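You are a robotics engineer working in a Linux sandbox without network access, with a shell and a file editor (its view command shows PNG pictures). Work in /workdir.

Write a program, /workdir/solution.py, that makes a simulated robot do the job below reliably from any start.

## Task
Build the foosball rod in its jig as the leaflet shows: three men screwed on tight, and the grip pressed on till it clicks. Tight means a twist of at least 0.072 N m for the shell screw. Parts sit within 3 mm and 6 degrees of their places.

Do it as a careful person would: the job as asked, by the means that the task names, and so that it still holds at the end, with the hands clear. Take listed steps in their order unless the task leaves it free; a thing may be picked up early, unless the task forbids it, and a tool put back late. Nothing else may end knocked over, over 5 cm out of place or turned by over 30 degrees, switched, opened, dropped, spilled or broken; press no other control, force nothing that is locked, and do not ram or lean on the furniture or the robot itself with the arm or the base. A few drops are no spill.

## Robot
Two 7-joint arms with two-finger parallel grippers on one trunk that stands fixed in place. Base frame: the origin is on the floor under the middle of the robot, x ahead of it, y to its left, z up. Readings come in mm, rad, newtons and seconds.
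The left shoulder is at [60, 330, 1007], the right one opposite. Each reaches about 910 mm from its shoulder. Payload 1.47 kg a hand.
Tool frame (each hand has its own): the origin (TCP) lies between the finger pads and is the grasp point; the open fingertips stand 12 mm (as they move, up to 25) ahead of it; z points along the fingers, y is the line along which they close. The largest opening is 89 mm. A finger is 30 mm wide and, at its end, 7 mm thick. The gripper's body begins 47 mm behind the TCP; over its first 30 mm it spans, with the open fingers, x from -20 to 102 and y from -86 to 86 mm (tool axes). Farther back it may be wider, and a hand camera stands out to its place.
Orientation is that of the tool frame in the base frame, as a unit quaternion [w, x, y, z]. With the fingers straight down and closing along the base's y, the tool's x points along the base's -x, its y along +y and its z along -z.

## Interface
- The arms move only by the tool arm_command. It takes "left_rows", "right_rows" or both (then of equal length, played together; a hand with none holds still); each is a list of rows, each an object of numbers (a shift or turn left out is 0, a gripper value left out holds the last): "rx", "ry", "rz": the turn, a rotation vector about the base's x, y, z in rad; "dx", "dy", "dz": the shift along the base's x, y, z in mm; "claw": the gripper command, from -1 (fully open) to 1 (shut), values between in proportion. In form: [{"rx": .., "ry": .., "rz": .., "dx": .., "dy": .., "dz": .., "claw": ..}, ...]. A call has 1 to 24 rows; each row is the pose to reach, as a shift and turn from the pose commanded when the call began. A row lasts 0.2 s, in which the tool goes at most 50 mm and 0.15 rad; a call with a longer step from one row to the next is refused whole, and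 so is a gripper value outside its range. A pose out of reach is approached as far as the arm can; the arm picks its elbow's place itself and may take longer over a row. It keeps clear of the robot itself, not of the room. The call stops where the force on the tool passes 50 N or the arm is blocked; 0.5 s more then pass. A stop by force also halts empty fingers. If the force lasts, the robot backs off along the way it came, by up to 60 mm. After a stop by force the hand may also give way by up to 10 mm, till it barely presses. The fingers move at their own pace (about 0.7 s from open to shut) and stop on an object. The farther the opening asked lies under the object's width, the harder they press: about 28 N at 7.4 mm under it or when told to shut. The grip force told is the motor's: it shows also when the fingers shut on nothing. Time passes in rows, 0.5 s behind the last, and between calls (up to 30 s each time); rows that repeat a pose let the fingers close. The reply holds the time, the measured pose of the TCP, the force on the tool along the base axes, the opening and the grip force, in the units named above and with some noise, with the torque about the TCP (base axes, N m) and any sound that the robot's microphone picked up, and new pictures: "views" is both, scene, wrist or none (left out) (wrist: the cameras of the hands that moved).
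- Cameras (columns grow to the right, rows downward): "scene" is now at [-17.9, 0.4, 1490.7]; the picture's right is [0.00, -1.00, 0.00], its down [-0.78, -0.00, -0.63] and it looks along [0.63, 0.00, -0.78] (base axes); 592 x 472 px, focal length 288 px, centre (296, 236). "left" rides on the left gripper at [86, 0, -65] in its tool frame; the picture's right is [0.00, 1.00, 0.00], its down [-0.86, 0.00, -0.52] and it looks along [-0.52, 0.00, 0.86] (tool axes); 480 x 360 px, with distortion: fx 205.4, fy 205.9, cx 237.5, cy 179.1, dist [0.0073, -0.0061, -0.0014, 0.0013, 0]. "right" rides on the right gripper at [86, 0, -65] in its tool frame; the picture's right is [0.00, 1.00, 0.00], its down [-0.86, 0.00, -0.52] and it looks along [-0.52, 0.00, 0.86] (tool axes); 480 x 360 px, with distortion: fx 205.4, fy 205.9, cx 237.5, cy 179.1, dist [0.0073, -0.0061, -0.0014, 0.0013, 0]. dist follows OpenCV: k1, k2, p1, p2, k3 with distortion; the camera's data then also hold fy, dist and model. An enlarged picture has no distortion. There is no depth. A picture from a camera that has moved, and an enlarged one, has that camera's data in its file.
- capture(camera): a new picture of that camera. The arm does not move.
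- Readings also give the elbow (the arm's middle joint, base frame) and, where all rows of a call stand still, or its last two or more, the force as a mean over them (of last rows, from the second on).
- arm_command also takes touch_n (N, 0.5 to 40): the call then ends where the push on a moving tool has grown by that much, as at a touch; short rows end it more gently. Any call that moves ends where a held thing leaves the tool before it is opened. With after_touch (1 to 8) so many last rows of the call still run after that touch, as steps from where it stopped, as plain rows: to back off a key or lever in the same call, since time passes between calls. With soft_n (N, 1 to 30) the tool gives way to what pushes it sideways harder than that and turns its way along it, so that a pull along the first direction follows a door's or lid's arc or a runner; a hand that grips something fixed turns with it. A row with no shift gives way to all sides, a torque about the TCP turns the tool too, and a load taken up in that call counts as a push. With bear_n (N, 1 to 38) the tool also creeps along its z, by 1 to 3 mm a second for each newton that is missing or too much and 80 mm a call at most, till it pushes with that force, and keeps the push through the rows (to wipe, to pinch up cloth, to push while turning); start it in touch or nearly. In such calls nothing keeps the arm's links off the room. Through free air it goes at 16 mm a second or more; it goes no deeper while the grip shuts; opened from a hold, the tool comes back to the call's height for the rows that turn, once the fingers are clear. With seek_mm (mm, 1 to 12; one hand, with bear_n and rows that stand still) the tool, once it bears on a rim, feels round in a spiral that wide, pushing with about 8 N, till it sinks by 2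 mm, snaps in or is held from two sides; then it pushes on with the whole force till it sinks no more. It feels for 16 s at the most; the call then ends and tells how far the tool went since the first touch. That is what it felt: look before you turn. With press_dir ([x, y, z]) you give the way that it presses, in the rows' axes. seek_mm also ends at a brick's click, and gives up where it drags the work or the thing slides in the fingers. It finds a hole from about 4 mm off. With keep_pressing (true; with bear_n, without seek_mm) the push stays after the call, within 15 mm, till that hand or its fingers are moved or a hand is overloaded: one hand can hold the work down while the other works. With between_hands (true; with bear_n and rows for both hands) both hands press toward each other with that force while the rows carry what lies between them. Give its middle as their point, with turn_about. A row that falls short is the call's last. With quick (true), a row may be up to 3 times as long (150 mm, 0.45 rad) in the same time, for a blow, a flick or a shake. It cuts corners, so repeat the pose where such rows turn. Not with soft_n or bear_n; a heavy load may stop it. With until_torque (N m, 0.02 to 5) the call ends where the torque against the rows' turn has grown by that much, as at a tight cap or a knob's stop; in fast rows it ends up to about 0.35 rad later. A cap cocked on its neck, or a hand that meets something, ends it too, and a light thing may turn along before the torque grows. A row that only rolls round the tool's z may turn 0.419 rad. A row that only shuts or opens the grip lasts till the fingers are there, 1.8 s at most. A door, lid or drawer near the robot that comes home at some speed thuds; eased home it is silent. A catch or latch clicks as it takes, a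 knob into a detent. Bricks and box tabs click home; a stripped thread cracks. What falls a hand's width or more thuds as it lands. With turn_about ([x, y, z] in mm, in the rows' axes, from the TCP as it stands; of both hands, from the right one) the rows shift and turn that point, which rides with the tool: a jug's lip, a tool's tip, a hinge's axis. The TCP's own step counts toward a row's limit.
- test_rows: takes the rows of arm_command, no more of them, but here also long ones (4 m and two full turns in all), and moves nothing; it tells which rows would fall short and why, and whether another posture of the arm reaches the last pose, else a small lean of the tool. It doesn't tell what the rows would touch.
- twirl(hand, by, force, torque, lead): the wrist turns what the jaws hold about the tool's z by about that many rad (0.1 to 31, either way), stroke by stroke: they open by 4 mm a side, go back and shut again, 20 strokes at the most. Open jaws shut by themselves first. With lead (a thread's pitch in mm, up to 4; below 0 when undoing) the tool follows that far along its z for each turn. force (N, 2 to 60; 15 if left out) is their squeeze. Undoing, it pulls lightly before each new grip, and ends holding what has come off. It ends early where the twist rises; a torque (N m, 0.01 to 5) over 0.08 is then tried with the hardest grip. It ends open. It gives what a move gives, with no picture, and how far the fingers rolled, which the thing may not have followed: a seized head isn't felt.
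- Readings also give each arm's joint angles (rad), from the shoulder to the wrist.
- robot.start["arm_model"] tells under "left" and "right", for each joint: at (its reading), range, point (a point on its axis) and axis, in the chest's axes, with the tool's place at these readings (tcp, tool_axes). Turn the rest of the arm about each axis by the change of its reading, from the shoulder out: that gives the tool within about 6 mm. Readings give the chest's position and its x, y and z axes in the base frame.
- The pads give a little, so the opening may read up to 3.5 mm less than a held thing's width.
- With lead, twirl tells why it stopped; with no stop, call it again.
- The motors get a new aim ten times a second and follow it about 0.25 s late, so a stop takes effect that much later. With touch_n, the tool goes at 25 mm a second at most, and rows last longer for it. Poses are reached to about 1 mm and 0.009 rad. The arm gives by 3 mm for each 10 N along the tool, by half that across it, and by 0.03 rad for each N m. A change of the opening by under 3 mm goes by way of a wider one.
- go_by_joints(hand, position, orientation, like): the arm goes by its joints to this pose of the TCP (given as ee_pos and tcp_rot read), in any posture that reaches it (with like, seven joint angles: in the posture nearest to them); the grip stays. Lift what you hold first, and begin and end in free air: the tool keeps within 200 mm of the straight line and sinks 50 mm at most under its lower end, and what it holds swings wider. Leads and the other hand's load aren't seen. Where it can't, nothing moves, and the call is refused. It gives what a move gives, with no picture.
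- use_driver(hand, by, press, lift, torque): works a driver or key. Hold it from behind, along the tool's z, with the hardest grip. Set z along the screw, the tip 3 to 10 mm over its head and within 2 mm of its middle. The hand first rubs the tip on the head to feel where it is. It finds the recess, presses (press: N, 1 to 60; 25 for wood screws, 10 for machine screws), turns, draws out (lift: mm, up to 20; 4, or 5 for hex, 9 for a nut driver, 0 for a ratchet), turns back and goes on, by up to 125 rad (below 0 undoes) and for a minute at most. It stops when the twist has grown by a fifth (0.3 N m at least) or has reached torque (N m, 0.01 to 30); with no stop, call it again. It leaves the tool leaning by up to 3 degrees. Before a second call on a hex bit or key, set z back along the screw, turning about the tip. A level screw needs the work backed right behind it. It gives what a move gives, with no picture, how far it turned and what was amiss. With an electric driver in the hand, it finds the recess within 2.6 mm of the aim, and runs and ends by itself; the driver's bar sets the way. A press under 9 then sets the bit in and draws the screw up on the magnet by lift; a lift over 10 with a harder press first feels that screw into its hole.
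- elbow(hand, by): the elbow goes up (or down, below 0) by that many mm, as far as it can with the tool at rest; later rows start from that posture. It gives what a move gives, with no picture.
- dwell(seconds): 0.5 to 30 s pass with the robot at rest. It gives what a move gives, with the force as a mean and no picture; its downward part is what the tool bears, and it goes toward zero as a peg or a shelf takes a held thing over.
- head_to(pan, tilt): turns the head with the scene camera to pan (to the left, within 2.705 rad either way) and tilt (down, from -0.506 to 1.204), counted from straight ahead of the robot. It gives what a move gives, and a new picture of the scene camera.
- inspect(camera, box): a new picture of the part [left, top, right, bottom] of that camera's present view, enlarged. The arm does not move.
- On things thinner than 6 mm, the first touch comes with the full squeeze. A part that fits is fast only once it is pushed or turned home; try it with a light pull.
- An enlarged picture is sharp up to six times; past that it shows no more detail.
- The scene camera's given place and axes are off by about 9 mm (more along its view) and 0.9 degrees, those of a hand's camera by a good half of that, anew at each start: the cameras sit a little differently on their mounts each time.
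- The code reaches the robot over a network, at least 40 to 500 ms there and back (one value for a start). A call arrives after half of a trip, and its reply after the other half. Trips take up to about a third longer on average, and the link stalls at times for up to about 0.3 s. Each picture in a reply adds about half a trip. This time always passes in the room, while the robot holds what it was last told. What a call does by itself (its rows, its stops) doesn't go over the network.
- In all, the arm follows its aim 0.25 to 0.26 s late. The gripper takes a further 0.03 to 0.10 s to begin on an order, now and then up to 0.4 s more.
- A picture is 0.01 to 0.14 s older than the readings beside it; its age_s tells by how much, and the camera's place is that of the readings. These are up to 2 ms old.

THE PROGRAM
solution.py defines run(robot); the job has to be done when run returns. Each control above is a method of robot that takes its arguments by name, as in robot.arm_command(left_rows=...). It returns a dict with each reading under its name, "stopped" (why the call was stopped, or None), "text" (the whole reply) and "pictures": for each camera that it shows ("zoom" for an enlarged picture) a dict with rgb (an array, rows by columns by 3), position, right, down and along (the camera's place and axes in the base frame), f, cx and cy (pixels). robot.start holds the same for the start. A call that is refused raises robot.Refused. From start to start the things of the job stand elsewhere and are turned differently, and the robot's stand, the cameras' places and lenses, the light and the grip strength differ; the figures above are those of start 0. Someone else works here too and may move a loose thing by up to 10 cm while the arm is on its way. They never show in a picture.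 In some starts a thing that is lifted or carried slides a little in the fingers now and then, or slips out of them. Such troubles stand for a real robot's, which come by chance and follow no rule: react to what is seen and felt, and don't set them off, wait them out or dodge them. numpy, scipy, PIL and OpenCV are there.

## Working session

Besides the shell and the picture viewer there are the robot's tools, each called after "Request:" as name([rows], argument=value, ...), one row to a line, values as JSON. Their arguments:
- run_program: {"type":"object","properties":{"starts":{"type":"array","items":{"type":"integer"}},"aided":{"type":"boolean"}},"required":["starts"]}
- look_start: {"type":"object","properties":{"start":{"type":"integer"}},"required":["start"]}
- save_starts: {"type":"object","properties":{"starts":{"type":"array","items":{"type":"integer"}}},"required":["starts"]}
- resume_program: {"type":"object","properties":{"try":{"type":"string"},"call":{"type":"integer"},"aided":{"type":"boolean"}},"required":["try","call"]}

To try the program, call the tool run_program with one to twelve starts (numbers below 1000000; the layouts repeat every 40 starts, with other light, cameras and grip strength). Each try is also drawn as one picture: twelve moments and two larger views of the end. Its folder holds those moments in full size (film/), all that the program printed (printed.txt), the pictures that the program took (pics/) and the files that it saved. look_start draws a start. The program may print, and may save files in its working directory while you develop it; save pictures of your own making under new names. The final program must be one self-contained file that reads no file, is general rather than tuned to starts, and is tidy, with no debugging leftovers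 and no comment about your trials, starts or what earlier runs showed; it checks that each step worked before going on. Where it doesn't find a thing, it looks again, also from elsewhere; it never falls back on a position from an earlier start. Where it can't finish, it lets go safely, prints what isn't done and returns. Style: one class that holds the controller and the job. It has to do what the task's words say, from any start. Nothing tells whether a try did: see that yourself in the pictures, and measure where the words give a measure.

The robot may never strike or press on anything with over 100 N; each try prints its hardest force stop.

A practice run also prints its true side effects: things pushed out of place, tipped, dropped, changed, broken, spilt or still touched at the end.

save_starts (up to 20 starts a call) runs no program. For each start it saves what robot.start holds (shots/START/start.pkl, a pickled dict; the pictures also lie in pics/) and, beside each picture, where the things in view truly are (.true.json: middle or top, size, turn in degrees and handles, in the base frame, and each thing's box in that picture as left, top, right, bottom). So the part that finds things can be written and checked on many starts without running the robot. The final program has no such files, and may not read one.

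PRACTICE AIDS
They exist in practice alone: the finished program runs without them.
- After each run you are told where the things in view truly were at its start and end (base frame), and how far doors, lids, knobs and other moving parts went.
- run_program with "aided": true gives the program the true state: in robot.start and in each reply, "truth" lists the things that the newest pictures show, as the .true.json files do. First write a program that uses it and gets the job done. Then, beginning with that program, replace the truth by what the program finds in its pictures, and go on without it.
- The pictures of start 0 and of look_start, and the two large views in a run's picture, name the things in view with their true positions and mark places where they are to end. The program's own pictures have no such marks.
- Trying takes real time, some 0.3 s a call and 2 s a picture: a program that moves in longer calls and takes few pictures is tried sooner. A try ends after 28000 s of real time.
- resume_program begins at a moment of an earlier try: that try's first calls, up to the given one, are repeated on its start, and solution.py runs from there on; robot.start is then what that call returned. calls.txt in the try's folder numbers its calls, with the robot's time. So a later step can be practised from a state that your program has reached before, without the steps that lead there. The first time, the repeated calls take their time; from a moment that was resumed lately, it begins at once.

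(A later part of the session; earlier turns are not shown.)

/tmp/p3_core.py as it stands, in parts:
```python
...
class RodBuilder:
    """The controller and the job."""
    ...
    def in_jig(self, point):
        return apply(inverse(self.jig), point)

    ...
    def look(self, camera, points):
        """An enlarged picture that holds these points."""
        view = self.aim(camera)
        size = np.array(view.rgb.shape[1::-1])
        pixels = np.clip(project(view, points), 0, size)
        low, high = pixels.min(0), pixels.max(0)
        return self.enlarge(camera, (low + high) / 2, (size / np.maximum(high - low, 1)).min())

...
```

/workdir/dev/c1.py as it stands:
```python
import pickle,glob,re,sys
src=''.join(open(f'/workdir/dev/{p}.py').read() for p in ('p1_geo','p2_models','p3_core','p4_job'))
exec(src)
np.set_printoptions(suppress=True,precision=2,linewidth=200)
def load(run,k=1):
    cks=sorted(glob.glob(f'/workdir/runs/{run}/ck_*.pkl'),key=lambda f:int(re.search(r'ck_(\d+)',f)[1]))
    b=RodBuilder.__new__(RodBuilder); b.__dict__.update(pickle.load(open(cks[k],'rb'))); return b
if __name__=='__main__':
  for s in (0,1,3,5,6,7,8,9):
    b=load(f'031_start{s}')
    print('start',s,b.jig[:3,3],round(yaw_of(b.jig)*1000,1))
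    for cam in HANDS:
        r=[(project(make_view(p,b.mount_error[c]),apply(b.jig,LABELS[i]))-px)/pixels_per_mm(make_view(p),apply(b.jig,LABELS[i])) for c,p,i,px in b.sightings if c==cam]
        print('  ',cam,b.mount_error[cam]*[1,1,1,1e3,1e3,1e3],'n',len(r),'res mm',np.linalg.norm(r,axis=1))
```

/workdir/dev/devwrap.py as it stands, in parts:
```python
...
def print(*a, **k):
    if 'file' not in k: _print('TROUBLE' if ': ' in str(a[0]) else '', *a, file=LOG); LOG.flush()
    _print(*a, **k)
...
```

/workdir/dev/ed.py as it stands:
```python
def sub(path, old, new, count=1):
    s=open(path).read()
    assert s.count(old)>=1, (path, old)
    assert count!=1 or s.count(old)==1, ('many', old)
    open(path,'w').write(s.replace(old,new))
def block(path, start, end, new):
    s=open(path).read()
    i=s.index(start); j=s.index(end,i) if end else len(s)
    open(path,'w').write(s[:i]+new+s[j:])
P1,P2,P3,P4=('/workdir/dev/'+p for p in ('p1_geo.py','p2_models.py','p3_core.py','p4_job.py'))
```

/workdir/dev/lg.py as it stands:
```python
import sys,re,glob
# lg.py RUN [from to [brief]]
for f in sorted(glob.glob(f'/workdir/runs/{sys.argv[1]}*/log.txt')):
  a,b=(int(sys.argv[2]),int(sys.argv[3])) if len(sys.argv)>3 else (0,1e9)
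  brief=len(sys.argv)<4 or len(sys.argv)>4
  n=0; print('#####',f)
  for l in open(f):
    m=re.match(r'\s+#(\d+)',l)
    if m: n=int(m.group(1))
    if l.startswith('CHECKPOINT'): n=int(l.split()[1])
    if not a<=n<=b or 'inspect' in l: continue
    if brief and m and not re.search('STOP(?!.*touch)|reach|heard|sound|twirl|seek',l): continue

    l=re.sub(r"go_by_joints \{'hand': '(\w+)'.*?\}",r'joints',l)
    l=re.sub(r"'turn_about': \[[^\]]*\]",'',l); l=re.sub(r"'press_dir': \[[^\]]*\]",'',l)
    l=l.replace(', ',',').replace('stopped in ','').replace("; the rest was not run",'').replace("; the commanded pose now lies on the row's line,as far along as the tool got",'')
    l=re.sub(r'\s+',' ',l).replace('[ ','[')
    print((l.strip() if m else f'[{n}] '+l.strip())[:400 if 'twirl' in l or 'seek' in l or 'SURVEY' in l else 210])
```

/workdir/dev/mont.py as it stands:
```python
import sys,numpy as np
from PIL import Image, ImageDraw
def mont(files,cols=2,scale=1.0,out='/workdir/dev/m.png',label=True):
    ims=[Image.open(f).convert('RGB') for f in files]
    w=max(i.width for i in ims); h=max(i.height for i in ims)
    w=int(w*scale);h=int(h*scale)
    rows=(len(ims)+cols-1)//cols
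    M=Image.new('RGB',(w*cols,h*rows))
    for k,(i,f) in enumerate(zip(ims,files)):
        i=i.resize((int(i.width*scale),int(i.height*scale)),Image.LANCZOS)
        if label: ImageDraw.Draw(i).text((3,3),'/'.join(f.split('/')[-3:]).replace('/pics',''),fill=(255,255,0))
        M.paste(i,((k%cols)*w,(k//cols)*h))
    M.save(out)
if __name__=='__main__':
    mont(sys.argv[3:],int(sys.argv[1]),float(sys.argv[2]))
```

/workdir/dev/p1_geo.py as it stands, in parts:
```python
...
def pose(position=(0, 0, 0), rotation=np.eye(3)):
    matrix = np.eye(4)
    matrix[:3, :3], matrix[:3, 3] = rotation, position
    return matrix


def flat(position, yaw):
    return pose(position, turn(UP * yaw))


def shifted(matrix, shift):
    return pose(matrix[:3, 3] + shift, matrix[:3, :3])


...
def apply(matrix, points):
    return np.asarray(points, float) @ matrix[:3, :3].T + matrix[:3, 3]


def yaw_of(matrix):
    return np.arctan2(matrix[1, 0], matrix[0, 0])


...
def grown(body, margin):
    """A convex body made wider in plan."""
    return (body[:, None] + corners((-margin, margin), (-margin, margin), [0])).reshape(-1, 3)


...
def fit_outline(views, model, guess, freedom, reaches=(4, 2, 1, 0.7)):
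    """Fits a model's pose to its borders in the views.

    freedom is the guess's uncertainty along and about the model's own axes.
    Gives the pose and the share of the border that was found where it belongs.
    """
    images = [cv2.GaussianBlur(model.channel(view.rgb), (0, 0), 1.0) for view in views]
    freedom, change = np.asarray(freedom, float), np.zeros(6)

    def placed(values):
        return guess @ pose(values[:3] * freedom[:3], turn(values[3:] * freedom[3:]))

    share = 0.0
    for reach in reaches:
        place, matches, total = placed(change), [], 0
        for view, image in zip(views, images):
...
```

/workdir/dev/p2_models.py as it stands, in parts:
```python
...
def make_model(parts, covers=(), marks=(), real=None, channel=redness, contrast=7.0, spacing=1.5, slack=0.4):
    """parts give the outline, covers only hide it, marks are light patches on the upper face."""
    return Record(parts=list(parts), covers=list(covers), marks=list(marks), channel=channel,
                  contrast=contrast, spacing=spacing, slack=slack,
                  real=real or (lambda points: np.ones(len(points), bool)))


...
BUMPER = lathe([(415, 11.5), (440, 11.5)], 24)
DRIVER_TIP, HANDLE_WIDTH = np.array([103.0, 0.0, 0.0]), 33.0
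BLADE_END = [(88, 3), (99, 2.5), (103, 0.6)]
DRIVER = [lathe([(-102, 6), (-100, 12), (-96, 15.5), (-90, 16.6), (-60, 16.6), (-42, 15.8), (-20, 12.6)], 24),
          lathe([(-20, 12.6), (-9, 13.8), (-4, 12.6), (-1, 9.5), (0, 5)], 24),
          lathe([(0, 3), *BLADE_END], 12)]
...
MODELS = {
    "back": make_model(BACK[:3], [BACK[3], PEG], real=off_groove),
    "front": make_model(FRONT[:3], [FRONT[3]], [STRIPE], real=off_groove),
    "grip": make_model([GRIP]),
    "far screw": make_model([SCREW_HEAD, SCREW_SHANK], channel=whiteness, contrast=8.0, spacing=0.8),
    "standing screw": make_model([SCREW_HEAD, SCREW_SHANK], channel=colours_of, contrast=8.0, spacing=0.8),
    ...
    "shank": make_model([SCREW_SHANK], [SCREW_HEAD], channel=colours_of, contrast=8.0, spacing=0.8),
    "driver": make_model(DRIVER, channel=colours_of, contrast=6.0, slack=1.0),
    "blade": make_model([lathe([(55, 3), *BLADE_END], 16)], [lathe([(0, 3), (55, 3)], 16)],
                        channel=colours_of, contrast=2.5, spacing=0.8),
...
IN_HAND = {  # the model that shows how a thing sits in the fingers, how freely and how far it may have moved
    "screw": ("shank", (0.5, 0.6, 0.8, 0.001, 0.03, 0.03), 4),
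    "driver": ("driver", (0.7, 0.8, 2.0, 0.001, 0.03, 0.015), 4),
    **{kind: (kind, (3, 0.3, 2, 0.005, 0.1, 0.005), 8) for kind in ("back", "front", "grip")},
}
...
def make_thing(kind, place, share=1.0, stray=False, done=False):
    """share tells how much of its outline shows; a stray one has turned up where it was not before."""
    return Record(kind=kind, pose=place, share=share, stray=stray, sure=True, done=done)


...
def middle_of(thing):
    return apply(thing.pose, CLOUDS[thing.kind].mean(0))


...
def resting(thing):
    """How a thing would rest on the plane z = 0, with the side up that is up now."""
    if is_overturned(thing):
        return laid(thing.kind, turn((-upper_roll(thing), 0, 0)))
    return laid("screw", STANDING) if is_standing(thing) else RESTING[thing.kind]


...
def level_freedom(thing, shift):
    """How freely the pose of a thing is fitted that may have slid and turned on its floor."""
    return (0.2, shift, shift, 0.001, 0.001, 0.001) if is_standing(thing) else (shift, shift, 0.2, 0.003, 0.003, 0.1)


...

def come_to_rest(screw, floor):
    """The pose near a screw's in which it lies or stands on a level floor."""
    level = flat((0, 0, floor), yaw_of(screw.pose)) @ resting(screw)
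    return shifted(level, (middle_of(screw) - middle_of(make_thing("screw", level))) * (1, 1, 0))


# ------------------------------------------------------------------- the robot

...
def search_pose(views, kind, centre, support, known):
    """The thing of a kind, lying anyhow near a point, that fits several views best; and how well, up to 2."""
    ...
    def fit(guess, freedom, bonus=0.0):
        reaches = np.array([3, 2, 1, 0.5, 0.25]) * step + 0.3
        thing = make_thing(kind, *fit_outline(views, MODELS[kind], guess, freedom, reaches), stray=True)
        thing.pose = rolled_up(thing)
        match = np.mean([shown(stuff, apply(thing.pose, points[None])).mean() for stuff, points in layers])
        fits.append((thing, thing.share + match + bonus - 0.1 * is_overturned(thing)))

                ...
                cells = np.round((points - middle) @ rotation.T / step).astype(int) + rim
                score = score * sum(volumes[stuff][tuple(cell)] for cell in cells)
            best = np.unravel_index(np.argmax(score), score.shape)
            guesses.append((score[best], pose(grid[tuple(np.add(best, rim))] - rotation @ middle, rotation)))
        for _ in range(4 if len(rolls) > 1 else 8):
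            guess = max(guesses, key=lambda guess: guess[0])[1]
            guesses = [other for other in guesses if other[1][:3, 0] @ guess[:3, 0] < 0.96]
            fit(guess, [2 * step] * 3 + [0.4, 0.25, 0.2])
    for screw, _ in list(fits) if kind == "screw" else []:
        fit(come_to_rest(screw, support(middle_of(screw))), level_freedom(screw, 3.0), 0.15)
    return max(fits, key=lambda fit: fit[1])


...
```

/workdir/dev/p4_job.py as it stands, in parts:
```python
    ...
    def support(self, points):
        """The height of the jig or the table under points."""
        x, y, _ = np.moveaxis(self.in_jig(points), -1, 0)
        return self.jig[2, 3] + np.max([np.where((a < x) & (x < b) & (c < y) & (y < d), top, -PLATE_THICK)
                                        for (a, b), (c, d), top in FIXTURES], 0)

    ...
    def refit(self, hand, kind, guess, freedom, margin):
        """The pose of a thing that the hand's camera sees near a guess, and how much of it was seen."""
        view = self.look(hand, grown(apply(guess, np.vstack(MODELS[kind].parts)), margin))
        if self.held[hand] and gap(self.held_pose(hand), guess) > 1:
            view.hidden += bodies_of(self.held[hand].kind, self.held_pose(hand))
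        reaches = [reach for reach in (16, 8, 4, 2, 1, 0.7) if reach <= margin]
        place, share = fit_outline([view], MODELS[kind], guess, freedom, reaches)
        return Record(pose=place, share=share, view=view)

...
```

```bash
cd /workdir; for r in "401 406" "424 428" "448 452" "472 476" "655 659" "716 720" "629 641"; do python3 dev/lg.py 047_start91 $r | tail -n +2 | cut -c1-150 | tail -4; echo; done; python3 dev/mont.py 4 0.66 runs/047_start91/fit_{0400,0423,0489,0499,0611,0638,0698,0715}.jpg
```

```text
#404 t826 lx1 [532.5,-123.6,770.4] F[0.7,-0.1,0.4] T[-0.02,0.01,0.01] w33.1 g20.6
#405 t827 lx3 [533.6,-123.7,795.0] F[-0.3,0.4,-1.5] T[-0.04,0.02,-0.03] w33.1 g20.4
#406 t829 lx2 [528.7,-120.0,834.6] F[0.5,0.0,-0.3] T[0.0,0.0,0.02] w0.0 g17.2 STOP:row 2 (left hand): the held thing left the tool; the commanded pose
[406] TROUBLE tightening the middle screw: the screwdriver slipped out of the left hand

#426 t859 lx2 [521.1,-123.0,768.6] F[-0.2,-0.1,0.5] T[-0.04,0.02,0.0] w39.7 g0.0
#427 t860 lx2 [520.5,-122.1,767.2] F[-0.5,-0.1,0.5] T[0.02,0.04,0.01] w39.7 g0.0
#428 t861 lx1 [520.5,-122.3,767.6] F[0.1,-0.5,0.9] T[-0.04,-0.01,-0.01] w29.4 g20.7
[428] TROUBLE tightening the middle screw: the fingers did not get the screwdriver

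#450 t894 {'touch_n': 4} lx4 [521.2,-122.5,769.9] F[-0.3,-0.3,-0.2] T[0.02,0.0,0.03] w39.8 g0.0
#451 t895 lx2 [521.4,-122.8,767.9] F[0.9,0.5,0.4] T[-0.03,-0.03,0.0] w39.8 g0.1
#452 t896 lx1 [521.6,-122.9,768.4] F[0.2,-0.3,-0.2] T[-0.02,0.02,0.01] w29.5 g20.1
[452] TROUBLE tightening the middle screw: the fingers did not get the screwdriver

#473 t930 lx2 [519.8,-120.9,784.9] F[0.1,0.8,-0.2] T[-0.02,0.03,0.02] w40.3 g0.1
#474 t932 {'touch_n': 4} lx4 [521.3,-121.2,770.4] F[0.5,0.4,0.1] T[-0.01,0.01,0.0] w40.3 g0.0
#475 t933 lx2 [519.8,-120.9,768.1] F[0.8,-0.2,0.2] T[0.01,0.01,0.03] w40.3 g0.1
#476 t934 lx2 [521.0,-121.0,768.2] F[0.0,1.0,-0.4] T[0.05,-0.01,0.04] w40.3 g0.1

#657 t1391 rx2 [534.2,-120.8,770.4] F[0.3,-1.1,0.5] T[0.04,0.01,0.0] w46.7 g0.0
#658 t1392 rx2 [533.0,-121.0,769.5] F[-0.7,0.4,0.2] T[-0.04,0.01,0.0] w46.7 g0.0
#659 t1393 rx1 [533.0,-121.4,769.5] F[-0.8,-0.2,0.4] T[-0.04,0.01,-0.02] w29.5 g21.1
[659] TROUBLE tightening the left screw: the fingers did not get the screwdriver

#718 t1495 lx2 [554.0,-35.9,769.0] F[-0.1,-0.2,-0.8] T[0.0,0.01,0.0] w46.6 g0.2
#719 t1496 lx2 [553.3,-36.0,768.2] F[0.1,-0.8,0.3] T[0.04,-0.02,-0.02] w46.6 g0.0
#720 t1497 lx1 [553.6,-35.8,768.4] F[-0.2,-0.5,-0.2] T[0.0,0.01,0.0] w29.5 g21.0
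[720] TROUBLE tightening the left screw: the fingers did not get the screwdriver

#639 t1359 lx4 [624.8,142.3,990.0] F[-0.7,-0.4,-0.2] T[-0.01,-0.02,0.03] w30.1 g21.0
#640 t1361 lx9 [659.7,213.5,1001.4] F[0.1,0.6,-0.9] T[0.02,-0.01,-0.01] w30.1 g21.3 q[0.17,0.3,0.01,2.4,-0.02,-0.86,0.01]
#641 t1364 joints lx0 [693.8,206.4,956.6] F[0.1,0.6,-1.4] T[-0.01,-0.06,0.02] w29.6 g20.2
[641] TROUBLE tightening the left screw: the screwdriver has shifted in the fingers
```

View /workdir/dev/m.png

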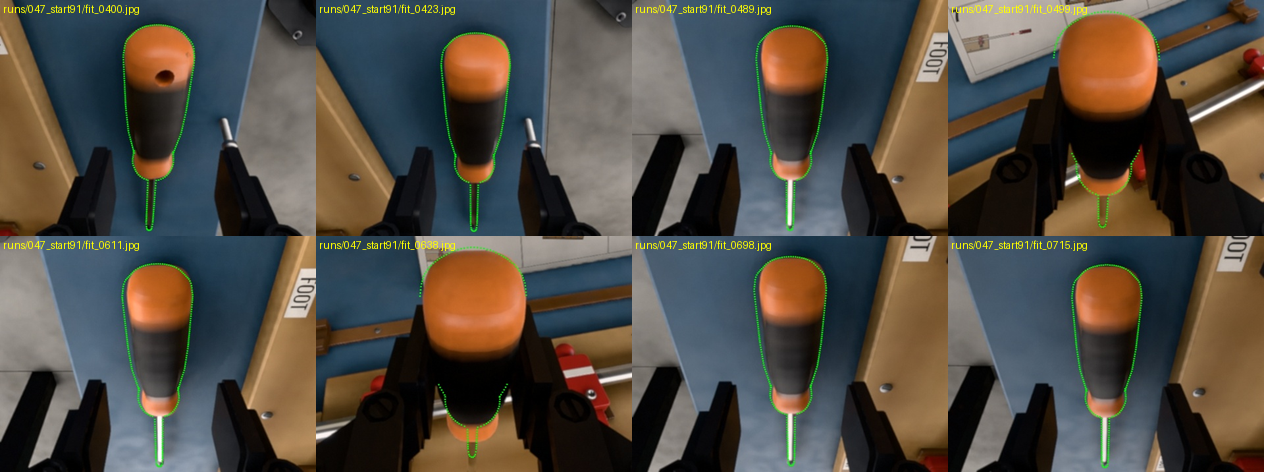

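```bash
cd /workdir/dev; cat > d25.py <<'E'
from c1 import *
import glob
def variant(s): return make_model([DRIVER[0]*(1,s,s),DRIVER[1]*(1,s,s),DRIVER[2]], channel=colours_of, contrast=6.0, slack=1.0)
def variant2(s): return make_model([DRIVER[0]*(1,s,s),DRIVER[1],DRIVER[2]], channel=colours_of, contrast=6.0, slack=1.0)
for run in ('047_start91','047_start92','047_start88'):
  for f in sorted(glob.glob(f'/workdir/runs/{run}/fit_*.pkl')):
    view,kind,guess,place,jig=pickle.load(open(f,'rb'))
    if kind!='driver': continue
    inhand=guess[2,3]>790
    fr,re=(IN_HAND['driver'][1],(4,2,1,.7)) if inhand else ((6,6,.2,.003,.003,.1),(8,4,2,1,.7))
    print(f[-20:-4],'hand' if inhand else 'tabl',[round(float(fit_outline([view],m,guess,fr,re)[1]),2) for m in [variant(s) for s in (1,.94,.9,.86)]+[variant2(.89)]])
E
python3 d25.py | head -50; python3 lg.py 047_start92 | grep -B6 -A6 "did not get the front" | cut -c1-170
```

```text
start91/fit_0400 tabl [0.76, 0.74, 0.67, 0.51, 0.64]
start91/fit_0423 tabl [0.61, 0.8, 0.58, 0.67, 0.58]
start91/fit_0447 tabl [0.56, 0.77, 0.58, 0.62, 0.61]
start91/fit_0471 tabl [0.75, 0.9, 0.88, 0.83, 0.89]
start91/fit_0489 tabl [0.58, 0.74, 0.67, 0.48, 0.63]
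start91/fit_0499 hand [0.61, 0.74, 0.66, 0.51, 0.62]
start91/fit_0594 tabl [0.74, 0.93, 0.92, 0.9, 0.93]
start91/fit_0611 tabl [0.49, 0.73, 0.75, 0.52, 0.6]
start91/fit_0628 tabl [0.65, 0.69, 0.53, 0.48, 0.44]
start91/fit_0638 hand [0.56, 0.51, 0.44, 0.36, 0.45]
start91/fit_0654 tabl [0.73, 0.93, 0.95, 0.81, 0.86]
start91/fit_0679 tabl [0.78, 0.69, 0.46, 0.38, 0.38]
start91/fit_0698 tabl [0.5, 0.71, 0.81, 0.56, 0.64]
start91/fit_0715 tabl [0.54, 0.68, 0.66, 0.57, 0.57]
start91/fit_0739 tabl [0.82, 0.92, 0.9, 0.71, 0.87]
start91/fit_0755 tabl [0.58, 0.84, 0.78, 0.43, 0.67]
start91/fit_0766 hand [0.64, 0.66, 0.67, 0.52, 0.59]
start91/fit_0864 tabl [0.57, 0.75, 0.75, 0.49, 0.66]
start91/fit_0874 hand [0.76, 0.68, 0.73, 0.5, 0.55]
start92/fit_0338 tabl [0.91, 0.74, 0.71, 0.67, 0.71]
start92/fit_0350 hand [0.83, 0.78, 0.6, 0.42, 0.49]
start92/fit_0443 tabl [0.81, 0.89, 0.72, 0.69, 0.78]
start92/fit_0480 tabl [0.93, 0.71, 0.64, 0.51, 0.65]
start92/fit_0493 hand [0.82, 0.78, 0.4, 0.34, 0.5]
start92/fit_0613 tabl [0.91, 0.76, 0.6, 0.57, 0.67]
start92/fit_0625 hand [0.87, 0.78, 0.6, 0.46, 0.53]
start88/fit_0330 tabl [0.8, 0.92, 0.77, 0.61, 0.75]
start88/fit_0343 hand [0.95, 0.83, 0.63, 0.4, 0.53]
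start88/fit_0441 tabl [0.89, 0.91, 0.82, 0.74, 0.81]
start88/fit_0460 tabl [0.76, 0.82, 0.63, 0.54, 0.68]
start88/fit_0471 hand [0.76, 0.74, 0.57, 0.28, 0.48]
start88/fit_0586 tabl [0.77, 0.81, 0.59, 0.52, 0.66]
start88/fit_0597 hand [0.91, 0.8, 0.73, 0.35, 0.57]
[139] CHECKPOINT 139 == the rod (real 280 s)
[145] FIT bumper 0.84 moved [0.12 -0.13 -0.91] [0 0 0] in jig [121.1 0.1 1.1]
[166] FIT bumper 0.87 moved [-1.07 -0.99 -0.59] [0 0 -1] in jig [1. 0.3 11.8]
[166] CHECKPOINT 166 == the right front shell (real 340 s)
[166] PICK front right 0.0 at [-123. -388. -13.] to [0. -190. 12.]
[172] FIT front 1.00 moved [-0.61 0.16 0.17] [0 0 0] in jig [-111.3 -390.2 -17.8]
[178] TROUBLE the right front shell: the fingers did not get the front shell
[191] SEARCH front at [-64. -387. 0.] score 1.82 share 0.91 found [-61. -392.3 -12.8] x [0.97 -0.25 -0. ] zz 1.0 2s
[191] SEARCH front at [-61. -392. -13.] score 1.82 share 0.91 found [-61. -392.3 -12.8] x [0.97 -0.25 -0. ] zz 1.0 2s
[191] SURVEY [('driver',-164,-170,1.0),('grip',58,-341,1.0),('front',-38,-509,1.0),('front',-71,-296,1.0),('screw',-207,190,1.0),('screw',-191,365,1.0),('screw',-127,186,
[191] PICK front right 0.0 at [-61. -392. -13.] to [0. -190. 12.]
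[193] FIT front 0.93 moved [-0.37 -0.19 -0.01] [0 0 2] in jig [-49. -395.7 -17.7]
[201] FIT front 0.98 moved [0.04 -0.58 -0.18] [1 -6 3] in jig [-0.2 -125.1 42.6]
```

```bash
cd /workdir/dev; cat > d26.py <<'E'
from c1 import *
import glob,sys
fs=sorted(glob.glob('/workdir/runs/04[2-7]*/search_*_driver.pkl'))
for f in fs[::2]:
    views,kind,centre,jig,known=pickle.load(open(f,'rb'))
    b=RodBuilder.__new__(RodBuilder); b.jig=jig
    t,s=search_pose(views,kind,centre,b.support,known)
    t,s=search_pose(views,kind,middle_of(t),b.support,known)
    print(f[14:-11],round(s,2),round(t.share,2),b.in_jig(middle_of(t)).round(1),round(t.pose[2,0],2))
E
python3 d26.py > /tmp/a.txt; cat > e23.py <<'E'
from ed import *
sub(P1, '''    images = [cv2.GaussianBlur(model.channel(view.rgb), (0, 0), 1.0) for view in views]
''', '''    if isinstance(model, list):
        return max((fit_outline(views, shape, guess, freedom, reaches) for shape in model), key=lambda fit: fit[1])
    images = [cv2.GaussianBlur(model.channel(view.rgb), (0, 0), 1.0) for view in views]
''')
sub(P1, '''    """Fits a model's pose to its borders in the views.
''', '''    """Fits a model's pose to its borders in the views; of a list of models, that of the best.
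''')
sub(P2, '''    "driver": make_model(DRIVER, channel=colours_of, contrast=6.0, slack=1.0),
''', '''    "driver": [make_model([part * (1, girth, girth) for part in DRIVER], channel=colours_of, contrast=6.0, slack=1.0)
               for girth in (1.0, 0.93)],  # the handle is not quite round
''')
sub(P2, "np.array([103.0, 0.0, 0.0]), 33.0", "np.array([103.0, 0.0, 0.0]), 32.0")
block(P2, 'def come_to_rest(', '# ------------------------------------------------------------------- the robot', '''def come_to_rest(thing, floor):
    """The pose near a thing's in which it lies or stands on a level floor."""
    level = flat((0, 0, floor), yaw_of(thing.pose)) @ resting(thing)
    return shifted(level, (middle_of(thing) - middle_of(make_thing(thing.kind, level))) * (1, 1, 0))


''')
sub(P2, '''    for screw, _ in list(fits) if kind == "screw" else []:
        fit(come_to_rest(screw, support(middle_of(screw))), level_freedom(screw, 3.0), 0.15)''',
'''    for found, _ in list(fits) if kind in ("screw", "driver") else []:
        fit(come_to_rest(found, support(middle_of(found))), level_freedom(found, 3.0), 0.15 if kind == "screw" else 0.08)''')
sub(P4, '''        view = self.look(hand, grown(apply(guess, np.vstack(MODELS[kind].parts)), margin))''',
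'''        view = self.look(hand, grown(apply(guess, np.vstack(DRIVER if kind == "driver" else MODELS[kind].parts)), margin))''')
E
python3 e23.py; python3 d26.py > /tmp/b.txt; paste /tmp/a.txt <(cut -d' ' -f2- /tmp/b.txt)
```

```text
042_start54/search_0835 0.6 0.17 [-167.6  145.5   15.3] -0.01	0.62 0.17 [-165.2  138.2   14.1] -0.21
042_start55/search_0413 0.69 0.24 [-168.9  164.2   16.7] 0.01	0.7 0.26 [-169.9  165.4   17.7] 0.01
042_start55/search_0576 1.75 0.91 [-144.1  -68.7   -4.2] -0.05	1.85 0.92 [-144.   -68.6   -3.4] -0.06
042_start55/search_0721 1.59 0.83 [-63.5 -60.2  16.4] -0.15	1.59 0.83 [-63.5 -60.2  16.4] -0.15
042_start56/search_0441 1.51 0.88 [-172.1 -192.5   -4.6] -0.07	1.57 0.86 [-171.8 -192.5   -3.7] -0.06
042_start56/search_0621 1.57 0.85 [-144.2  -51.6   -4.4] -0.08	1.67 0.86 [-143.7  -51.9   -2.8] -0.07
042_start56/search_0954 1.61 0.87 [-165.3  -86.9   -4.3] -0.05	1.69 0.85 [-165.3  -87.2   -3.8] -0.06
042_start57/search_0399 0.61 0.18 [-165.4  135.1   29.3] -0.3	0.63 0.19 [-165.3  142.    10.6] -0.06
042_start57/search_0419 0.7 0.3 [ 123.8 -219.4   12.8] -0.18	0.83 0.38 [ 120.5 -218.6    0.8] -0.07
042_start57/search_0439 0.7 0.4 [119.5 -93.   -7.8] -0.16	0.94 0.55 [131.9 -76.2   1.2] -0.07
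042_start57/search_0457 0.66 0.28 [124.7 112.1   5.7] -0.13	0.79 0.32 [119.8 104.4   1.5] -0.07
042_start57/search_0481 0.6 0.2 [-163.1  120.5   38.6] -0.26	0.63 0.16 [-166.6  135.3   10.9] -0.07
042_start57/search_0501 0.75 0.31 [ 122.1 -217.4   18. ] -0.24	0.82 0.38 [ 120.6 -218.3    0.7] -0.07
042_start57/search_0521 0.71 0.42 [ 119.3 -109.7   -7.5] -0.16	0.84 0.36 [123.  -94.5   1.6] -0.07
042_start57/search_0538 0.69 0.35 [-36.1 108.7 133.5] -0.4	0.79 0.42 [-48.   77.2 147.5] 0.49
042_start57/search_0559 0.56 0.23 [ 73.7 200.1  17.2] 0.51	0.62 0.19 [ 70.1 203.5  -2.7] -0.07
042_start57/search_0575 0.83 0.6 [ 31.1 -12.2  78.7] 0.72	0.83 0.6 [ 31.1 -12.2  78.7] 0.72
042_start57/search_0598 0.58 0.22 [ 120.8 -228.     9.9] 0.2	0.69 0.27 [ 120.1 -212.3    0.7] -0.07
042_start57/search_0615 0.59 0.3 [133.3 -93.6  58.1] -0.52	0.82 0.34 [ 125.9 -140.5    1.3] -0.07
042_start57/search_0645 0.56 0.18 [-169.   127.    25.2] -0.08	0.58 0.18 [-168.   128.2   22.9] -0.07
042_start57/search_0668 1.23 0.95 [-43.9 370.1 152.1] 0.31	1.23 0.95 [-43.9 370.1 152.1] 0.31
042_start57/search_0695 0.63 0.21 [-164.8  149.3   16.7] -0.22	0.65 0.22 [-167.9  148.1   10. ] -0.16
042_start57/search_0715 0.63 0.32 [116.3 135.  -14.1] -0.13	0.75 0.29 [118.5 134.1   0.9] -0.07
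042_start57/search_0733 0.69 0.32 [ 120.  -120.8   -5.9] -0.17	0.75 0.37 [130.7 -65.9  -1.5] -0.07
042_start57/search_0751 0.66 0.26 [124.3  91.5   4.1] -0.29	0.75 0.31 [119.6  61.4   1.7] -0.07
042_start57/search_0774 0.61 0.21 [-163.1  151.    21.3] -0.25	0.64 0.2 [-167.   150.5   12.4] -0.24
042_start57/search_0793 0.71 0.41 [119.3 -97.6  -7.7] -0.15	0.81 0.34 [ 122.5 -109.3    1.5] -0.07
042_start57/search_0812 0.7 0.32 [ 134.8 -236.2   41.5] -0.32	0.81 0.44 [ 127.4 -244.9   -1.4] -0.07
042_start57/search_0830 0.61 0.31 [129.1  94.3  59.2] -0.3	0.77 0.32 [119.8  63.4   1.4] -0.07
042_start57/search_0851 0.72 0.29 [123.9 134.   -1.5] 0.11	0.79 0.36 [118.3 126.2  -7.5] -0.02
042_start57/search_0871 0.48 0.2 [ -1.7   0.3 119.3] 0.15	0.59 0.29 [-57.4  46.7  15.7] -0.07
042_start57/search_0890 0.71 0.39 [ 129.6 -226.2   27.1] 0.06	0.72 0.41 [ 128.9 -224.8   22.7] 0.13
042_start57/search_0914 0.67 0.26 [ 123.8 -172.7   -2. ] -0.06	0.78 0.37 [ 118.7 -105.5    1.5] -0.07
042_start57/search_0941 0.73 0.43 [ 139.8 -159.4  132.4] -0.05	0.76 0.46 [ 137.8 -170.   128.3] -0.05
042_start57/search_0969 0.62 0.2 [-165.   135.3   21.4] -0.18	0.57 0.18 [-165.7  142.8   37.2] -0.34
042_start57/search_0989 0.68 0.25 [ 121.6 -220.1   13. ] -0.23	0.81 0.39 [ 120.6 -218.9    0.7] -0.07
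042_start57/search_1008 0.61 0.26 [120.  131.   -6.8] -0.21	0.76 0.29 [121.1 134.7   1. ] -0.07
042_start57/search_1026 0.95 0.58 [-101.3  103.7  125.7] 0.65	0.95 0.58 [-101.3  103.7  125.7] 0.65
042_start57/search_1048 0.61 0.17 [-165.   129.2   28.3] -0.2	0.6 0.17 [-166.   145.3   32.3] -0.28
042_start57/search_1068 0.73 0.29 [ 122.2 -218.5   17.1] -0.24	0.82 0.38 [ 120.3 -218.5    0.8] -0.07
042_start57/search_1088 0.72 0.42 [ 119.5 -119.7   -6.5] -0.16	0.84 0.37 [123.  -95.2   1.3] -0.07
042_start57/search_1105 0.71 0.38 [-26.1 110.6 136.8] -0.35	0.74 0.4 [-31.5  76.3 166.5] -0.03
042_start57/search_1126 0.75 0.54 [ 19.  277.3  64.8] -0.01	0.59 0.16 [ 67.8 223.4  -3. ] -0.07
042_start57/search_1144 0.64 0.29 [119.5 133.3  -8.6] -0.24	0.78 0.28 [123.2 157.8   0.9] -0.07
042_start57/search_1167 0.61 0.26 [ 118.2 -173.5  -11.3] -0.08	0.69 0.24 [ 119.6 -184.3    1.3] -0.07
042_start57/search_1184 0.69 0.36 [ 120.6 -135.2   -5.6] 0.12	0.8 0.39 [ 122.7 -109.6    1.3] -0.07
042_start57/search_1214 0.58 0.18 [-161.8  131.5   27.4] -0.3	0.6 0.17 [-166.3  128.2   22.6] -0.08
043_start59/search_0589 0.73 0.23 [-168.6  163.3   21. ] -0.18	0.81 0.26 [-144.4  144.7   10.6] -0.07
047_start91/search_0420 1.58 0.84 [-169.9 -121.    -4.1] -0.05	1.67 0.84 [-169.5 -120.5   -3.4] -0.06
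047_start91/search_0468 1.59 0.85 [-168.9 -120.7   -3.8] -0.05	1.66 0.83 [-168.3 -119.8   -2.4] -0.06
047_start91/search_0675 1.59 0.85 [-157.8 -122.7   -3.6] -0.04	1.64 0.81 [-157.9 -123.2   -3.2] -0.06
047_start91/search_0736 1.48 0.75 [-140.6  -77.9   -5.9] -0.1	1.57 0.74 [-139.5  -77.9   -3.3] -0.06
047_start92/search_0477 1.45 0.85 [-207.6 -159.6   -4.1] -0.06	1.52 0.83 [-207.4 -159.5   -3.5] -0.06
```

```bash
cd /workdir/dev; ls; wc -l p1*.py p2*.py p3*.py p4*.py devwrap.py xfull.py; cat mk.sh mkfinal.sh; cat devwrap.py; cat xfull.py
```

```text
a1.py
a2.py
a3.py
a4.py
a5.py
a6.py
a7.py
a8.py
bak
base.py
c1.py
cal26.pkl
cases.pkl
d0.py
d1.py
d10.py
d11.py
d12.py
d13.py
d14.py
d15.py
d16.py
d17.py
d18.py
d19.py
d2.py
d20.py
d21.py
d22.py
d23.py
d24.py
d25.py
d26.py
d3.py
d4.py
d5.py
d6.py
d7.out
d7.py
d8.py
d9.py
devwrap.py
e1.py
e10.py
e11.py
e12.py
e13.py
e14.py
e15.py
e16.py
e17.py
e18.py
e19.py
e2.py
e20.py
e21.py
e22.py
e23.py
e3.py
e4.py
e5.py
e6.py
e7.py
e8.py
e9.py
ed.py
f1.py
f2.py
f3.py
fx_00.png
fx_01.png
fx_02.png
fx_03.png
fx_04.png
fx_05.png
fx_06.png
fx_07.png
fx_08.png
fx_09.png
fx_10.png
fx_11.png
fx_12.png
fx_13.png
fx_14.png
fx_15.png
geo.py
k2.py
k3.py
kin.py
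lay.py
lg.py
m.png
m1.png
mk.sh
mkfinal.sh
mont.py
n1.py
n2.py
o1.py
o2.py
o3.py
o4.py
o5.py
off.py
p1_geo.py
p2_models.py
p3_core.py
p4_job.py
pk.py
r1.py
s1.py
s10.py
s11.py
s12.py
s2.py
s3.py
s4.py
s5.py
s6.py
s7.py
s8.py
s9.py
slips.py
t1.py
t2.py
t3.py
tw.py
x1.py
x10.py
x11.py
x12.py
x13.py
x14.py
x15.py
x16.py
x17.py
x18.py
x19.py
x2.py
x20.py
x21.py
x3.py
x4.py
x5.py
x6.py
x7.py
x8.py
x9.py
xfull.py
   403 p1_geo.py
   560 p2_models.py
   437 p3_core.py
   920 p4_job.py
   110 devwrap.py
     3 xfull.py
  2433 total
#!/bin/bash
cd /workdir/dev; cat p1_geo.py <(echo; echo) p2_models.py p3_core.py $( [ -f p4_job.py ] && echo p4_job.py ) devwrap.py $1 > ../solution.py; python3 -c "import ast;ast.parse(open('/workdir/solution.py').read())"
#!/bin/bash
cd /workdir/dev; cat p1_geo.py <(echo; echo) p2_models.py p3_core.py p4_job.py <(printf '\n\ndef run(robot):\n    RodBuilder(robot).run()\n') > ../solution.py; python3 -c "import ast;ast.parse(open('/workdir/solution.py').read())"


# ---- development only
import pickle, sys, time, traceback, json
np.set_printoptions(suppress=True, precision=2, linewidth=200)
def note(*a):
    print(*a, file=LOG); LOG.flush()
class Spy:
    def __init__(s, robot, n=0):
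        s.r, s.n, s.start, s.Refused = robot, n, robot.start, robot.Refused
    def __getattr__(s, name):
        f = getattr(s.r, name)
        def g(**k):
            try:
                o = f(**k)
            except s.Refused as e:
                note('   REFUSED', name, e); raise
            s.n += 1
            hs = [h for h in HANDS if (h + '_rows' in k or k.get('hand') == h) and h + '_ee_pos' in o]
            opts = {a: b for a, b in k.items() if 'rows' not in a}
            t = ' '.join(f"{h[0]}x{len(k.get(h+'_rows',[]))} {np.round(o[h+'_ee_pos'],1).tolist()} F{o[h+'_contact_force']} T{o[h+'_ft_torque']} w{o[h+'_gripper_width']} g{o[h+'_grasp_force']}" + (f" q{np.round(o[h+'_joint angles'],2).tolist()}" if len(k.get(h+'_rows',[]))>5 else '') for h in hs)
            extra = [l for l in o['text'].split('\n') if not l.startswith(('left_', 'right_', 'time:', 'chest', 'head pan', 'stopped', 'left joints allow', 'right joints allow')) and l != o.get('stopped')] if name not in ('inspect', 'capture', 'head_to') else ''
            note(f"   #{s.n} t{o.get('time',0):.0f} {name.replace('arm_command','')} {opts or ''} {t}", 'STOP:' + o['stopped'].replace('the force on the tool changed by as much as was asked','touch')[:160] if o.get('stopped') else '', ' | '.join(extra)[:400])
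            return o
        return g
def checkpoint(b, tag=''):
    d = {k: v for k, v in b.__dict__.items() if k not in ('robot','steps')}
    d['readings'] = {k: v for k, v in d['readings'].items() if k != 'pictures'}
    pickle.dump(d, open(f'ck_{b.robot.n}.pkl', 'wb')); note('CHECKPOINT', b.robot.n, tag)
def make_builder(robot, resume=None):
    global LOG
    LOG = open('log.txt', 'w')
    if resume:
        import glob
        b = RodBuilder.__new__(RodBuilder)
        b.__dict__.update(pickle.load(open(glob.glob(f'/workdir/runs/{resume[0]}*/ck_{resume[1]}.pkl')[0], 'rb')))
        b.robot = Spy(robot, resume[1]); b.readings.update(robot.start)
        return b
    return RodBuilder(Spy(robot))
def debug_fit(view, kind, guess, place, share, b):
    im = view.rgb.copy(); pts, n = outline(view, MODELS[kind], place)
    for p in project(view, apply(place, pts)): cv2.circle(im, tuple(np.round(p*16).astype(int)), 10, (0,255,0), -1, cv2.LINE_AA, 4)
    cv2.imwrite(f'fit_{b.robot.n:04d}.jpg', im[..., ::-1])
    pickle.dump((view, kind, guess, place, b.jig), open(f'fit_{b.robot.n:04d}.pkl', 'wb'))
    d = inverse(guess) @ place
    note(f'FIT {kind} {share:.2f} moved', d[:3,3], np.round(turn_vector(d[:3,:3])*1000).astype(int), 'in jig', np.round(b.in_jig(place[:3,3]),1))
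def spy_on(name, after=None, before=None):
    f = getattr(RodBuilder, name)
    def g(b, *a, **k):
        if before: before(b, *a, **k)
        o = f(b, *a, **k)
        if after: after(b, o, *a, **k)
        return o
    setattr(RodBuilder, name, g)
spy_on('refit', lambda b, o, hand, kind, guess, *a, **k: debug_fit(o.view, kind, guess, o.pose, o.share, b))
spy_on('slide_in', lambda b, o, hand, place, way, *a, **k: note('SLID short', round(way @ (place - b.held_pose(hand))[:3,3], 2), b.in_jig(b.held_pose(hand)[:3,3])))
spy_on('tuck_in', lambda b, o, hand, home: note('TUCKED', apply(inverse(home), b.held_pose(hand)[:3,3])))
spy_on('find_mouth', lambda b, o, grip: note('MOUTH toward', b.jig[:3,:3].T @ grip.pose[:3,0]))
spy_on('draw_driver', lambda b, o, hand, head: note('DRAWN'))
spy_on('feel_height', lambda b, o, *a, **k: note('HEIGHT', round(o, 2)))
spy_on('twist_felt', lambda b, o, hand, head: note('TWIST', round(o, 3), 'tip', b.in_jig(apply(b.held_pose(hand), DRIVER_TIP)), 'az', round(np.arctan2(b.tool(hand)[1,2], b.tool(hand)[0,2]), 2)))
spy_on('survey', lambda b, o: note('SURVEY', [(t.kind, *np.round(b.in_jig(middle_of(t))[:2]).astype(int).tolist(), round(float(t.share), 2)) for t in b.things if not t.done and hasattr(t, 'share')], len(b.clutter)))
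_sp = search_pose
def search_pose(views, kind, centre, support, known):
    t0 = time.time(); thing, score = _sp(views, kind, centre, support, known); b = support.__self__
    note('SEARCH', kind, 'at', b.in_jig(centre).round(), 'score', round(score, 2), 'share', round(thing.share, 2), 'found', b.in_jig(middle_of(thing)).round(1), 'x', (b.jig[:3,:3].T @ thing.pose[:3,0]).round(2), 'zz', round(thing.pose[2,2], 2), f'{time.time()-t0:.0f}s')
    ims = []
    for v in views:
        im = v.rgb.copy()
        for p in project(v, apply(thing.pose, outline(v, MODELS[kind], thing.pose)[0])): cv2.circle(im, tuple(np.round(p*16).astype(int)), 12, (0,255,0), -1, cv2.LINE_AA, 4)
        ims.append(cv2.resize(im, (320, 240), interpolation=cv2.INTER_AREA))
    im = np.hstack(ims + [ims[0]*0]*(3-len(ims))); cv2.putText(im, f'{b.robot.n} {kind} {score:.2f}', (2,14), 0, 0.5, (255,255,0), 1)
    cv2.imwrite(f'search_{b.robot.n:04d}_{kind}.jpg', im[..., ::-1])
    pickle.dump((views, kind, centre, b.jig, known), open(f'search_{b.robot.n:04d}_{kind}.pkl', 'wb'))
    return thing, score
spy_on('drag', before=lambda b, t: note('DRAG', t.kind, b.in_jig(middle_of(t)).round()))
spy_on('turn_over', before=lambda b, t: note('TURNOVER', t.kind, b.in_jig(middle_of(t)).round()))
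spy_on('calibrate', lambda b, o, hand: note('CAL', b.jig[:3,3], round(yaw_of(b.jig), 4), b.mount_error[hand]*[1,1,1,1000,1000,1000]))
spy_on('pick', before=lambda b, p: note('PICK', p.thing.kind, p.hand, round(p.cost, 1), 'at', np.round(b.in_jig(middle_of(p.thing))), 'to', np.round(b.in_jig(p.goal[:3,3]))))
spy_on('attempt', before=lambda b, name, step: (checkpoint(b, f'== {name} (real {time.time()-T0:.0f} s)')))
T0 = time.time()
_print = print
def print(*a, **k):
    if 'file' not in k: _print('TROUBLE' if ': ' in str(a[0]) else '', *a, file=LOG); LOG.flush()
    _print(*a, **k)
def run_from(robot, resume=None, first=None, last=None):
    b = make_builder(robot, resume)
    if first or last:
        steps = list(b.steps()); names = [n for n, _ in steps]
        steps = steps[names.index(first) if first else 0:names.index(last)+1 if last else None]
        b.steps = lambda: steps
    try:
        b.run()
    except Exception:
        print(traceback.format_exc())
    return b
def shot(b, hand, head, tag):
    v=b.look(hand,head+corners(*[(-12,12)]*3)); c=np.round(project(v,head)).astype(int)
    o=np.clip(c-(60,75),0,(360,240)); im=cv2.resize(v.rgb[o[1]:o[1]+120,o[0]:o[0]+120],None,fx=2,fy=2,interpolation=cv2.INTER_CUBIC)
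    tip=apply(b.held_pose(hand),DRIVER_TIP)
    for p,c in ((tip,(0,255,0)),(head,(0,255,255))):
        q=(project(v,p)-o+.5)*2-.5; cv2.circle(im,tuple(np.round(q).astype(int)),2,c,-1)
    cv2.imwrite(f'shot_{b.robot.n:04d}.png',im[...,::-1])
    tr=[(x['centre'],x['yaw']) for x in b.readings.get('truth',[]) if 'shell screw' in x['name'] and np.linalg.norm((x['centre']-head)[:2])<6]
    note(tag,'tip-head',tip-head,tr)
spy_on('set_driver', lambda b, o, hand, nest, az: shot(b, hand, o, 'SET'))
spy_on('sweep', lambda b, o, hand, head, az: shot(b, hand, head, 'SWEPT'))
_bc = bore_contrast
def bore_contrast(view, end):
    c = _bc(view, end); note('BORE', round(c, 2), end[:3,0], round(unit(view.position-end[:3,3])@end[:3,0], 2)); return c
ATTEMPTS = 6
def run(robot):
    run_from(robot)
```

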